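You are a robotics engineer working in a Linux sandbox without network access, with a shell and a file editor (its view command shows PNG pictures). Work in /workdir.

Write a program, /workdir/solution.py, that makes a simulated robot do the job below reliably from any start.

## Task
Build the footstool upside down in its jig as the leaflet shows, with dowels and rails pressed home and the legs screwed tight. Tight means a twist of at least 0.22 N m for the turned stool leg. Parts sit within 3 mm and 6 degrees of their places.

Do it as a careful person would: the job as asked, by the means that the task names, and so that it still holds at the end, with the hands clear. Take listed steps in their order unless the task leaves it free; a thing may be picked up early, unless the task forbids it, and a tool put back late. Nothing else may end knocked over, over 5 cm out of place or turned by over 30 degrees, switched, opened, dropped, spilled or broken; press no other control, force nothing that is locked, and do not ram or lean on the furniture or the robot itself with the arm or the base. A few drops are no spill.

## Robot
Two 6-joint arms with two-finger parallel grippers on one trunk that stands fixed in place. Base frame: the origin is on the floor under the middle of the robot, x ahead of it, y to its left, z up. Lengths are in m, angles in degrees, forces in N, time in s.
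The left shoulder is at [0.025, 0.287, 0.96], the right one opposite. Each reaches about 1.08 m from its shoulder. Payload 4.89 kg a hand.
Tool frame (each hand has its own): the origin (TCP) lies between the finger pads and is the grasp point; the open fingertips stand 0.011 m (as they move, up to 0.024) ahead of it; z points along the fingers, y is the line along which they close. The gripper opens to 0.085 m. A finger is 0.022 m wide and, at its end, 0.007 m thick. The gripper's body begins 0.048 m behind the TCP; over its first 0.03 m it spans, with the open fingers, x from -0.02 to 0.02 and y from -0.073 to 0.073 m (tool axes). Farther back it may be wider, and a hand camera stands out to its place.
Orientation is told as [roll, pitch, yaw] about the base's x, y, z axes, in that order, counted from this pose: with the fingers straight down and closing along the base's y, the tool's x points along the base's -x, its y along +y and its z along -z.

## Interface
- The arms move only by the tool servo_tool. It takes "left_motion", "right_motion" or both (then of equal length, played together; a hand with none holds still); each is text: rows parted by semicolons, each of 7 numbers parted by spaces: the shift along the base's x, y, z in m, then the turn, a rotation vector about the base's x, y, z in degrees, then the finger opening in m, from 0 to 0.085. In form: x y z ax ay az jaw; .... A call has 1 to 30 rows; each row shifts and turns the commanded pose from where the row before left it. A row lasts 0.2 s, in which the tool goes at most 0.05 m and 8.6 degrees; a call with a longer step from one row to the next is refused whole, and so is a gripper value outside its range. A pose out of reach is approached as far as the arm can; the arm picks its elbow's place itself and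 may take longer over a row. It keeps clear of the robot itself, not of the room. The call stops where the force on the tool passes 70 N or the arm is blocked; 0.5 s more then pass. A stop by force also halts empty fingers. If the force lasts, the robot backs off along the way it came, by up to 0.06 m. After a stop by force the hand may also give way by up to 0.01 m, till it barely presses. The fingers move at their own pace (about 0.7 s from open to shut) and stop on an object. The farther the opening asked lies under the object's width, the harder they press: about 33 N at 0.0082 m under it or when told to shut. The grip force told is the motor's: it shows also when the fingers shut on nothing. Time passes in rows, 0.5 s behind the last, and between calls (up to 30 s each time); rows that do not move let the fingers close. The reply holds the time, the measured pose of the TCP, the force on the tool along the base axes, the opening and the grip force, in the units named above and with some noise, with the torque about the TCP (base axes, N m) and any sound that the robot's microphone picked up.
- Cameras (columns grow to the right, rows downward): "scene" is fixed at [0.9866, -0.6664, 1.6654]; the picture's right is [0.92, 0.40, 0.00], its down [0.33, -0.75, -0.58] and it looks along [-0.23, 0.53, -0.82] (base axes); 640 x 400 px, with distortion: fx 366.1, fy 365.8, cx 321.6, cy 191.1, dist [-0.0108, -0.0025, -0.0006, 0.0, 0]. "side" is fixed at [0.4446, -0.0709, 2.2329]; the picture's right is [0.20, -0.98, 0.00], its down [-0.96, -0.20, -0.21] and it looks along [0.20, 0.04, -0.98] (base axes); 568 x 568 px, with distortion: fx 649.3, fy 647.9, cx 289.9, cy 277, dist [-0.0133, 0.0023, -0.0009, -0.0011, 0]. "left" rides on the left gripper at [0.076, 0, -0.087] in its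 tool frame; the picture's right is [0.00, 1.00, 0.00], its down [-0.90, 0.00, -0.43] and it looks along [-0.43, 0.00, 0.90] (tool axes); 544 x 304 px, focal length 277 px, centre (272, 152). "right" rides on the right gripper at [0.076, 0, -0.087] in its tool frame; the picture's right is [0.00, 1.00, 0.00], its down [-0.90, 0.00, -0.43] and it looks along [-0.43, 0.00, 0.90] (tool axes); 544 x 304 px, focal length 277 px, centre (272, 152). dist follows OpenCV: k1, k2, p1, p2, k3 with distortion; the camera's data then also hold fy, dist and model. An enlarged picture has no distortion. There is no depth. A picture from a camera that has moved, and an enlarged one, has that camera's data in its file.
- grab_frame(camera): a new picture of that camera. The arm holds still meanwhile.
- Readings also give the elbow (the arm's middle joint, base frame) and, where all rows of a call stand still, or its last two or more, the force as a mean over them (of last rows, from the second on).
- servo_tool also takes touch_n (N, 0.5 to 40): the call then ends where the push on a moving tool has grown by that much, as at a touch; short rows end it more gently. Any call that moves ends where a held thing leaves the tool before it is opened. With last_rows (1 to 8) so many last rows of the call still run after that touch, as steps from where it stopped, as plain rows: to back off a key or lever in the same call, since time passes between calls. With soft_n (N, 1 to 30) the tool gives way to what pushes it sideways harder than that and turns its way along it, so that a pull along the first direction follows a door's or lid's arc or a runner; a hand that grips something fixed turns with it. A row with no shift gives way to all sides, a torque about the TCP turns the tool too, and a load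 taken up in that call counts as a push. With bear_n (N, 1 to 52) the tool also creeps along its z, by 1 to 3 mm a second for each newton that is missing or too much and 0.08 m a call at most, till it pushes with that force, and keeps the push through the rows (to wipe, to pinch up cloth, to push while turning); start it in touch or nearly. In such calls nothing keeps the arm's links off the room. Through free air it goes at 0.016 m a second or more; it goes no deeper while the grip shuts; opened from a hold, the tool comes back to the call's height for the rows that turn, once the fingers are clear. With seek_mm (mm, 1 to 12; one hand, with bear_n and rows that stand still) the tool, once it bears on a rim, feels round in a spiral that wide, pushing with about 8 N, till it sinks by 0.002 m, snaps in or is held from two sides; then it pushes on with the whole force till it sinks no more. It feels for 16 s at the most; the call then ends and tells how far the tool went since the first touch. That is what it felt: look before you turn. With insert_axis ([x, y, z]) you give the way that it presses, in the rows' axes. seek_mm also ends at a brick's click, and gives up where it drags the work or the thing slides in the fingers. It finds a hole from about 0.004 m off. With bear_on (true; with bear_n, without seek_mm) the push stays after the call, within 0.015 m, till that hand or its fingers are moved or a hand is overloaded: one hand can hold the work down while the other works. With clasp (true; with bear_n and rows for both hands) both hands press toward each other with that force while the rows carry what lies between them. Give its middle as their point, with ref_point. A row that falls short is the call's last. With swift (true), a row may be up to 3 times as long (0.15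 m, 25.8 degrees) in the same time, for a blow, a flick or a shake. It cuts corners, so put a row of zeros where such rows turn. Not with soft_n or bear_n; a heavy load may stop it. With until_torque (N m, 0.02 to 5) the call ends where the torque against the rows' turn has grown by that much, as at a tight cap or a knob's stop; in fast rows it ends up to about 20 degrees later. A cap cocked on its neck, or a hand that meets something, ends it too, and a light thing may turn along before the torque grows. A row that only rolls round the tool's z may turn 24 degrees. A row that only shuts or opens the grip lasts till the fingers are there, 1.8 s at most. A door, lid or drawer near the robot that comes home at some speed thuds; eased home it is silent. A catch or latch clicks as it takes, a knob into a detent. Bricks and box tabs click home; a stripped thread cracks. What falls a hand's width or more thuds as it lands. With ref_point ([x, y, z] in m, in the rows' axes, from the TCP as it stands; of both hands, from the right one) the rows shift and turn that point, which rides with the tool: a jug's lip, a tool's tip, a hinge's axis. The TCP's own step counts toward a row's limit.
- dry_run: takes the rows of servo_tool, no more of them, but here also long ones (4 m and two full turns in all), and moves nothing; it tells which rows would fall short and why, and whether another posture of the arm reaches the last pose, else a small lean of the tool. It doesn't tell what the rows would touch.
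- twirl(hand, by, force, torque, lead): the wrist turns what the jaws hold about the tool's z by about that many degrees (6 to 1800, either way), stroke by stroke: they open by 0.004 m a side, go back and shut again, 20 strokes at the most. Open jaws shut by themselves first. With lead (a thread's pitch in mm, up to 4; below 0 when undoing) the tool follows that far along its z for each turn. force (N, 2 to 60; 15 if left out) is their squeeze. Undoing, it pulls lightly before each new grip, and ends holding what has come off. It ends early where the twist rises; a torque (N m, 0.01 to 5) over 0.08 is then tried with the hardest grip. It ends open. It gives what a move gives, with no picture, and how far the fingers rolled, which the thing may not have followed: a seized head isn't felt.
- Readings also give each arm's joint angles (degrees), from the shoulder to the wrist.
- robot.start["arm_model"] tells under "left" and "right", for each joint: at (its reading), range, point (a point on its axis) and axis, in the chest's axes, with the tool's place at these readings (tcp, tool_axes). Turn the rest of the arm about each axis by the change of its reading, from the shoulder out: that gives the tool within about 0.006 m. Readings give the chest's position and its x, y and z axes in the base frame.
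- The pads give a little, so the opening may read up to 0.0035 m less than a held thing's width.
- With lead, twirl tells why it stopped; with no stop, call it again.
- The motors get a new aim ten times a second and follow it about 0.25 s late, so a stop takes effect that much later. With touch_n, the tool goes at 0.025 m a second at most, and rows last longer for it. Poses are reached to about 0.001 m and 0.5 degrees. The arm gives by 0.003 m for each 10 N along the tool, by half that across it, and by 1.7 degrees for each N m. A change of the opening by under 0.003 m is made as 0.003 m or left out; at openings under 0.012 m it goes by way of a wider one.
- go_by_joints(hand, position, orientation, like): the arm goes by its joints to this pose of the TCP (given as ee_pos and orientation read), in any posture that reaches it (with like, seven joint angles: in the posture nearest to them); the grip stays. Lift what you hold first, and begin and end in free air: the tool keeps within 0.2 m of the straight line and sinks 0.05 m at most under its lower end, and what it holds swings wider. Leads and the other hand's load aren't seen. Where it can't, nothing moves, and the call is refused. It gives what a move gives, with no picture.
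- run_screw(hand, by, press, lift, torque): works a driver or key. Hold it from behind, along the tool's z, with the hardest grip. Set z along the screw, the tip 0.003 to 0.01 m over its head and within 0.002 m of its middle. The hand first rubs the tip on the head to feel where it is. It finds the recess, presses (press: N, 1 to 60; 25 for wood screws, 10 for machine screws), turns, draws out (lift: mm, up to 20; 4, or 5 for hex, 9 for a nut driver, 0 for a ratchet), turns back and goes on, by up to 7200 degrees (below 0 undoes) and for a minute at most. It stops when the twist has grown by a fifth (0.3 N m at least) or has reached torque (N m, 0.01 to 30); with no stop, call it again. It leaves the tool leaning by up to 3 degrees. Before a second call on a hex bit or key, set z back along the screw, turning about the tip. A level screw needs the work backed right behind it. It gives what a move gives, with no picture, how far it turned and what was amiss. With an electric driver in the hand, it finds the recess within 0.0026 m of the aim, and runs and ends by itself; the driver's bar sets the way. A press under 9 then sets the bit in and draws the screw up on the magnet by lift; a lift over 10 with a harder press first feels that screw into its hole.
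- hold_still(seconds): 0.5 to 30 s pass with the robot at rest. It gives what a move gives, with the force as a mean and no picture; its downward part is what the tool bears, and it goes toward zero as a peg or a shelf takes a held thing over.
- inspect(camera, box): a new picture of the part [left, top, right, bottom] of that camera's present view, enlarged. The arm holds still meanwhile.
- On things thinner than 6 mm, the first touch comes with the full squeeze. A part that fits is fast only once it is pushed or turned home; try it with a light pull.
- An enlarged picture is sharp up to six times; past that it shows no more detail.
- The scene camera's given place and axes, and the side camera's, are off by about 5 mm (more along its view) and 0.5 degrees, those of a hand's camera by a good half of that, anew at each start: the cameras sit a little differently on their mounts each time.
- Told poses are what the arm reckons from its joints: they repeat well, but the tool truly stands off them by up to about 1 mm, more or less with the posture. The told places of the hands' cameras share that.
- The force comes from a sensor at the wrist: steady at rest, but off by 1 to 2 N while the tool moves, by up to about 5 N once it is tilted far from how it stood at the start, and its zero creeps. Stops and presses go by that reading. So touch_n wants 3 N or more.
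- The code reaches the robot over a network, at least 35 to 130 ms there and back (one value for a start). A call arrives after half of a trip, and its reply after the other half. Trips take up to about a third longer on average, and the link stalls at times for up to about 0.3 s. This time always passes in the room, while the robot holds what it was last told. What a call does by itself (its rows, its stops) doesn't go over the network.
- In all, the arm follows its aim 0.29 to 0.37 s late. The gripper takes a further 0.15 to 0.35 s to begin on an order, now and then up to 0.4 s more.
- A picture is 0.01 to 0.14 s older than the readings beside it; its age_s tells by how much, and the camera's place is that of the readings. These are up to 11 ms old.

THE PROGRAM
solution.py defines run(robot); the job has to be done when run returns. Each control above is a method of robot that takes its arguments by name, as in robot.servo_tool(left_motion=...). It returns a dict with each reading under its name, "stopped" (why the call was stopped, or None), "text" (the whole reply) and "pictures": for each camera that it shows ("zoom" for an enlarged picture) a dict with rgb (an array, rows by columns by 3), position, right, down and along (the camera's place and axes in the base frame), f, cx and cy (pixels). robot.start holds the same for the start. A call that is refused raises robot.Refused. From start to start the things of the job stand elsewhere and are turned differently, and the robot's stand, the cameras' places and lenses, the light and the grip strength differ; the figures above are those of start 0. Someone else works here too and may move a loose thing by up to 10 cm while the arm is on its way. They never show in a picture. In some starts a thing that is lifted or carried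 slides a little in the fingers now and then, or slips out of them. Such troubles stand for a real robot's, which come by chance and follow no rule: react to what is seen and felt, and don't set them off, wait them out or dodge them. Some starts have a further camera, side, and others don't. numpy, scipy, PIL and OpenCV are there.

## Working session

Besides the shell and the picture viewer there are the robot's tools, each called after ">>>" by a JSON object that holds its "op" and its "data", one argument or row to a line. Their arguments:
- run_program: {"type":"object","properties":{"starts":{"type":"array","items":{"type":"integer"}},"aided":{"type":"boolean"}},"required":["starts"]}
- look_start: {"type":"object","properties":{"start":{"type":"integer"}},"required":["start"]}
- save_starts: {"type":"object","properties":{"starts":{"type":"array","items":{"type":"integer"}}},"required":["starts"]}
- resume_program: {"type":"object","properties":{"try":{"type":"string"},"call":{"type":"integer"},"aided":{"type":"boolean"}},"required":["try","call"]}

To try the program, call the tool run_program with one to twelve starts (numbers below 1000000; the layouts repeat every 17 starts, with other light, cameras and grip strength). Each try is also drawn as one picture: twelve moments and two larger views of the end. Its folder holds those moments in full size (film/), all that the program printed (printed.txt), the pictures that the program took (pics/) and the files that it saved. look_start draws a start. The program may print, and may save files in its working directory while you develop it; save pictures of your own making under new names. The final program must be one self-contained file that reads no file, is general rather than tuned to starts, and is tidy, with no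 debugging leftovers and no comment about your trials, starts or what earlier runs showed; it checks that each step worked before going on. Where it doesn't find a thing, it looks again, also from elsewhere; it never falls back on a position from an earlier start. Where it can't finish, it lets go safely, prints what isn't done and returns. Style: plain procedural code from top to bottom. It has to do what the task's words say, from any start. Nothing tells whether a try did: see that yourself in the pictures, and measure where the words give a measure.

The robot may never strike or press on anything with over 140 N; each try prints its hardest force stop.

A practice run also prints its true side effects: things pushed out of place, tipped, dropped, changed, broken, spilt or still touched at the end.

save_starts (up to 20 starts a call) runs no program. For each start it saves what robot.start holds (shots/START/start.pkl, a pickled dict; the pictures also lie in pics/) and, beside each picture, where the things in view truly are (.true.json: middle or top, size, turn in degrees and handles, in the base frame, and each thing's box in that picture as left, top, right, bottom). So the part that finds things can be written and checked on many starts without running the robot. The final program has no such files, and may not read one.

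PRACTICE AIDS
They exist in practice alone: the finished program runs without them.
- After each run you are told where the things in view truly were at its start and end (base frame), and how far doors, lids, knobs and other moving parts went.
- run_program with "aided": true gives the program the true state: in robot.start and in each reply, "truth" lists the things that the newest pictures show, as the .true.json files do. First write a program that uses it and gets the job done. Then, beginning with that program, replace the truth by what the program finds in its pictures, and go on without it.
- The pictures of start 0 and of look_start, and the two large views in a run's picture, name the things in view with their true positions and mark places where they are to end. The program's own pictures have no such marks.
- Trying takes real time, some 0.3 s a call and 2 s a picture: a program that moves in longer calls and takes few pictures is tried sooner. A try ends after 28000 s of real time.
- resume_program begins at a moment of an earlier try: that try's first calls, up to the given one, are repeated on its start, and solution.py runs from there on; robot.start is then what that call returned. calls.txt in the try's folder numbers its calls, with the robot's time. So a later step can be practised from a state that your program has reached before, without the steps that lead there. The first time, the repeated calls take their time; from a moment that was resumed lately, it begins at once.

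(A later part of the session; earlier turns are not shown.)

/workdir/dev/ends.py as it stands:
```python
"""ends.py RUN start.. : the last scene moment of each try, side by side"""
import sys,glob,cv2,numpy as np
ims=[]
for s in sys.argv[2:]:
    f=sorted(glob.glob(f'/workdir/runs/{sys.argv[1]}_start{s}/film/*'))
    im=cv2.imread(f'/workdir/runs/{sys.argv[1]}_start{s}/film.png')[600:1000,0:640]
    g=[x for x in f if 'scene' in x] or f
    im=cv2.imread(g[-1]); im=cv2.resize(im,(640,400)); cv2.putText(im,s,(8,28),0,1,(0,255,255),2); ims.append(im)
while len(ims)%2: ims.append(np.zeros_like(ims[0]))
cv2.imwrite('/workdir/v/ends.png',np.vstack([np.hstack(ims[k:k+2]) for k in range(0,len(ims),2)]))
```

View /workdir/v/ends.png

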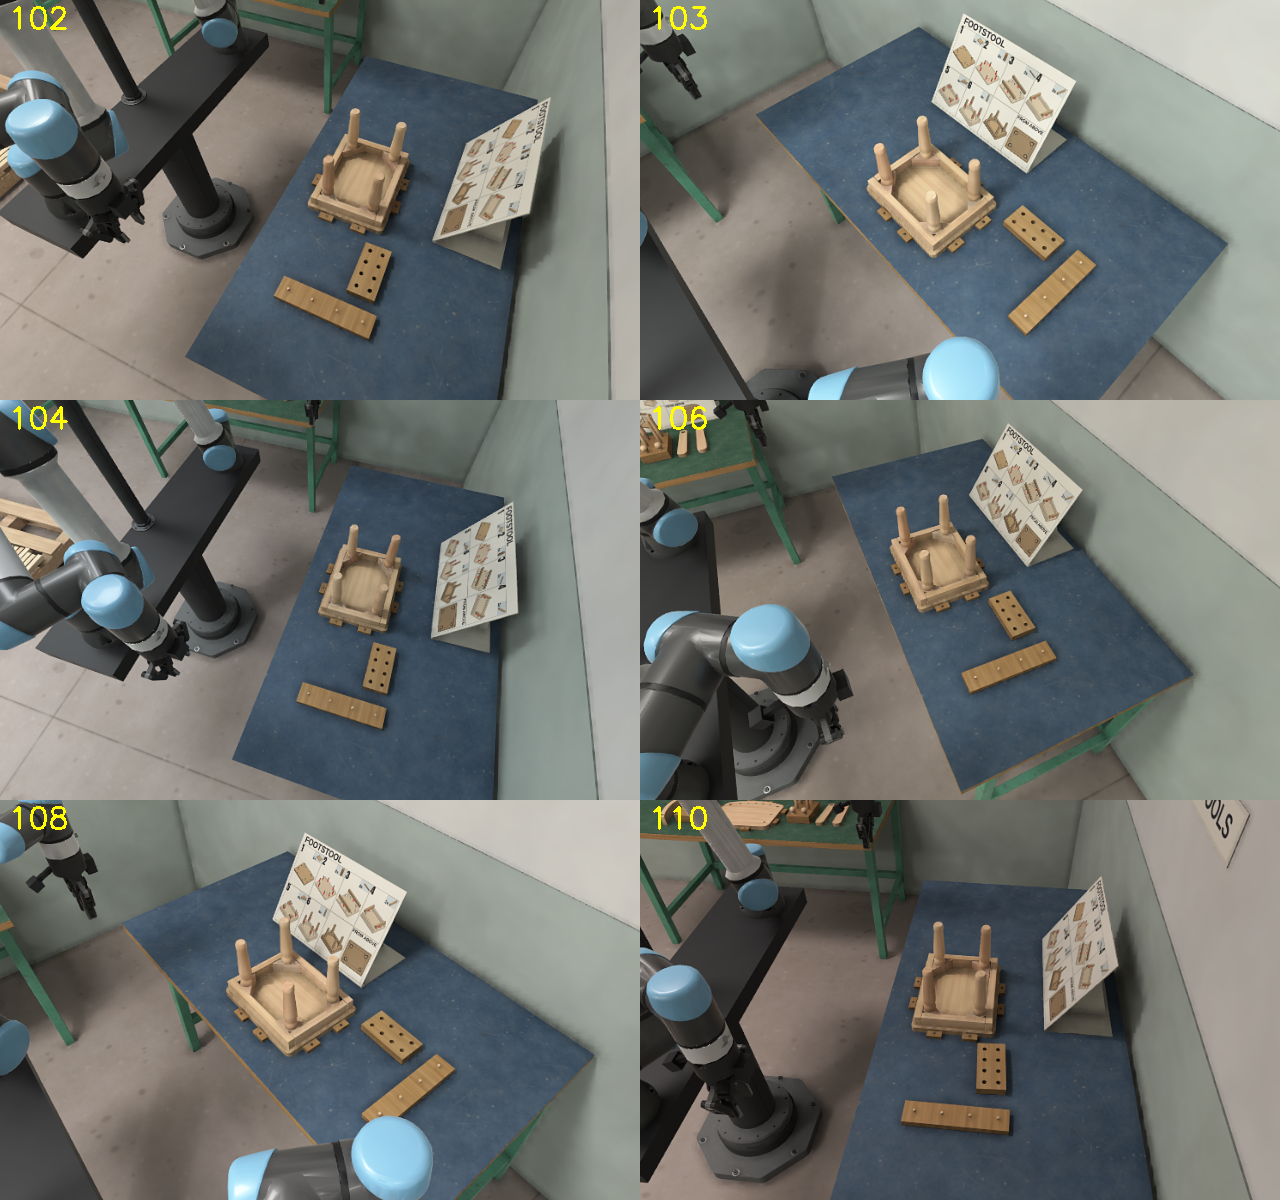

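```bash
cd /workdir && python dev/ends.py 027 112 113 114 115 116 117 && ls -la v/ends.png
```

```text
-rw-r--r-- 1 agent agent 1752412 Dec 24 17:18 v/ends.png
```

View /workdir/v/ends.png

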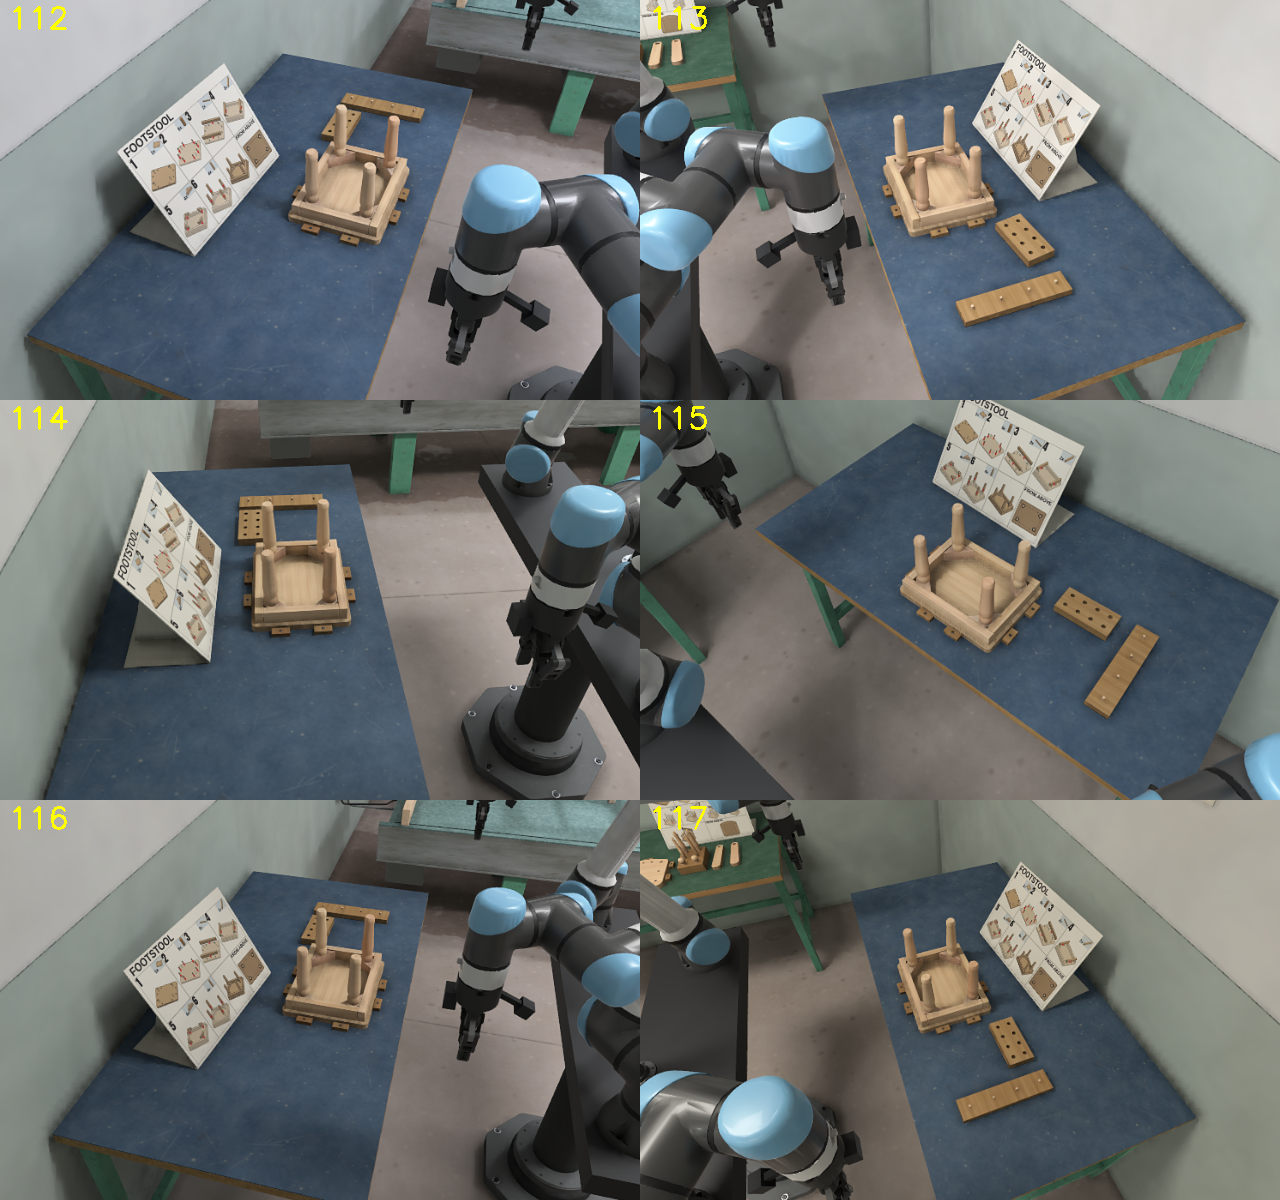

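```bash
cd /workdir && for d in $(ls -d runs/026_start* runs/027_start* | sort -t t -k3 -V); do echo "== $d"; cat $d/printed.txt | cut -c1-170; done; python -m py_compile solution.py && echo compiles; grep -nE "open\(|pickle|imread|truth|np\.load" solution.py | head
```

```text
== runs/027_start102
Looking again: something has been moved.
Looking again: the dowel does not go home.
Looking again: a long rail slipped out of the fingers.
A leg is tight, with a twist of 0.38 N m.
A leg is tight, with a twist of 0.38 N m.
A leg is tight, with a twist of 0.42 N m.
A leg is tight, with a twist of 0.36 N m.
The footstool is built.
== runs/027_start103
Looking again: a dowel slipped out of the fingers.
Looking again: a long rail slipped out of the fingers.
Looking again: the fingers did not close on the long rail.
Looking again: a leg slipped out of the fingers.
A leg is tight, with a twist of 0.38 N m.
A leg is tight, with a twist of 0.34 N m.
A leg is tight, with a twist of 0.34 N m.
A leg is tight, with a twist of 0.37 N m.
The footstool is built.
== runs/027_start104
A leg is tight, with a twist of 0.38 N m.
A leg is tight, with a twist of 0.36 N m.
A leg is tight, with a twist of 0.40 N m.
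A leg is tight, with a twist of 0.34 N m.
The footstool is built.
== runs/026_start105
A leg is tight, with a twist of 0.36 N m.
A leg is tight, with a twist of 0.39 N m.
A leg is tight, with a twist of 0.43 N m.
Looking again: the leg sits badly in the fingers.
Looking again: the leg sits badly in the fingers.
Looking again: the leg is not where it was.
A leg is tight, with a twist of 0.40 N m.
The footstool is built.
== runs/027_start106
A leg is tight, with a twist of 0.45 N m.
A leg is tight, with a twist of 0.50 N m.
A leg is tight, with a twist of 0.46 N m.
A leg is tight, with a twist of 0.50 N m.
The footstool is built.
== runs/026_start107
A leg is tight, with a twist of 0.35 N m.
A leg is tight, with a twist of 0.38 N m.
A leg is tight, with a twist of 0.35 N m.
A leg is tight, with a twist of 0.38 N m.
The footstool is built.
== runs/027_start108
A leg is tight, with a twist of 0.35 N m.
A leg is tight, with a twist of 0.32 N m.
A leg is tight, with a twist of 0.33 N m.
A leg is tight, with a twist of 0.38 N m.
The footstool is built.
== runs/026_start109
Looking again: the fingers did not close on the short rail.
A leg is tight, with a twist of 0.39 N m.
A leg is tight, with a twist of 0.38 N m.
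A leg is tight, with a twist of 0.37 N m.
A leg is tight, with a twist of 0.35 N m.
The footstool is built.
== runs/027_start110
Looking again: a dowel slipped out of the fingers.
Looking again: something has been moved.
A leg is tight, with a twist of 0.42 N m.
A leg is tight, with a twist of 0.33 N m.
A leg is tight, with a twist of 0.48 N m.
A leg is tight, with a twist of 0.35 N m.
The footstool is built.
== runs/026_start111
A leg is tight, with a twist of 0.54 N m.
A leg is tight, with a twist of 0.47 N m.
A leg is tight, with a twist of 0.52 N m.
A leg is tight, with a twist of 0.55 N m.
The footstool is built.
== runs/027_start112
Looking again: the fingers did not close on the short rail.
A leg is tight, with a twist of 0.38 N m.
A leg is tight, with a twist of 0.35 N m.
A leg is tight, with a twist of 0.35 N m.
A leg is tight, with a twist of 0.39 N m.
The footstool is built.
== runs/027_start113
A leg is tight, with a twist of 0.39 N m.
A leg is tight, with a twist of 0.42 N m.
A leg is tight, with a twist of 0.40 N m.
A leg is tight, with a twist of 0.34 N m.
The footstool is built.
== runs/027_start114
A leg is tight, with a twist of 0.34 N m.
A leg is tight, with a twist of 0.46 N m.
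A leg is tight, with a twist of 0.36 N m.
A leg is tight, with a twist of 0.42 N m.
The footstool is built.
== runs/027_start115
Looking again: a block slipped out of the fingers.
A leg is tight, with a twist of 0.38 N m.
A leg is tight, with a twist of 0.48 N m.
A leg is tight, with a twist of 0.34 N m.
A leg is tight, with a twist of 0.45 N m.
The footstool is built.
== runs/027_start116
Looking again: a dowel slipped out of the fingers.
Looking again: a dowel slipped out of the fingers.
Looking again: the fingers did not close on the block.
Looking again: a block slipped out of the fingers.
A leg is tight, with a twist of 0.54 N m.
A leg is tight, with a twist of 0.51 N m.
A leg is tight, with a twist of 0.56 N m.
A leg is tight, with a twist of 0.53 N m.
The footstool is built.
== runs/027_start117
Looking again: a dowel slipped out of the fingers.
Looking again: a dowel slipped out of the fingers.
Looking again: a dowel slipped out of the fingers.
Looking again: a leg slipped out of the fingers.
A leg is tight, with a twist of 0.47 N m.
A leg is tight, with a twist of 0.44 N m.
A leg is tight, with a twist of 0.55 N m.
A leg is tight, with a twist of 0.47 N m.
The footstool is built.
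== runs/026_start118
Looking again: the fingers met something on the way.
A leg is tight, with a twist of 0.37 N m.
A leg is tight, with a twist of 0.38 N m.
A leg is tight, with a twist of 0.37 N m.
A leg is tight, with a twist of 0.39 N m.
The footstool is built.
compiles
```

```bash
cd /workdir && for p in "slipped out" "did not close" "met something" "does not go home" "sits badly" "has been moved" "not where it was"; do echo "$p: $(cat runs/02[67]_start*/printed.txt | grep -c "$p") in $(grep -l "$p" runs/02[67]_start*/printed.txt | wc -l) tries"; done; cat runs/02[67]_start*/printed.txt | grep -oE "twist of [0-9.]+" | sort | sed -n '1p;$p'; cmp solution.py data/final_026.py && echo unchanged
```

```text
slipped out: 13 in 6 tries
did not close: 4 in 4 tries
met something: 1 in 1 tries
does not go home: 1 in 1 tries
sits badly: 2 in 1 tries
has been moved: 2 in 2 tries
not where it was: 1 in 1 tries
twist of 0.32
twist of 0.56
unchanged
```

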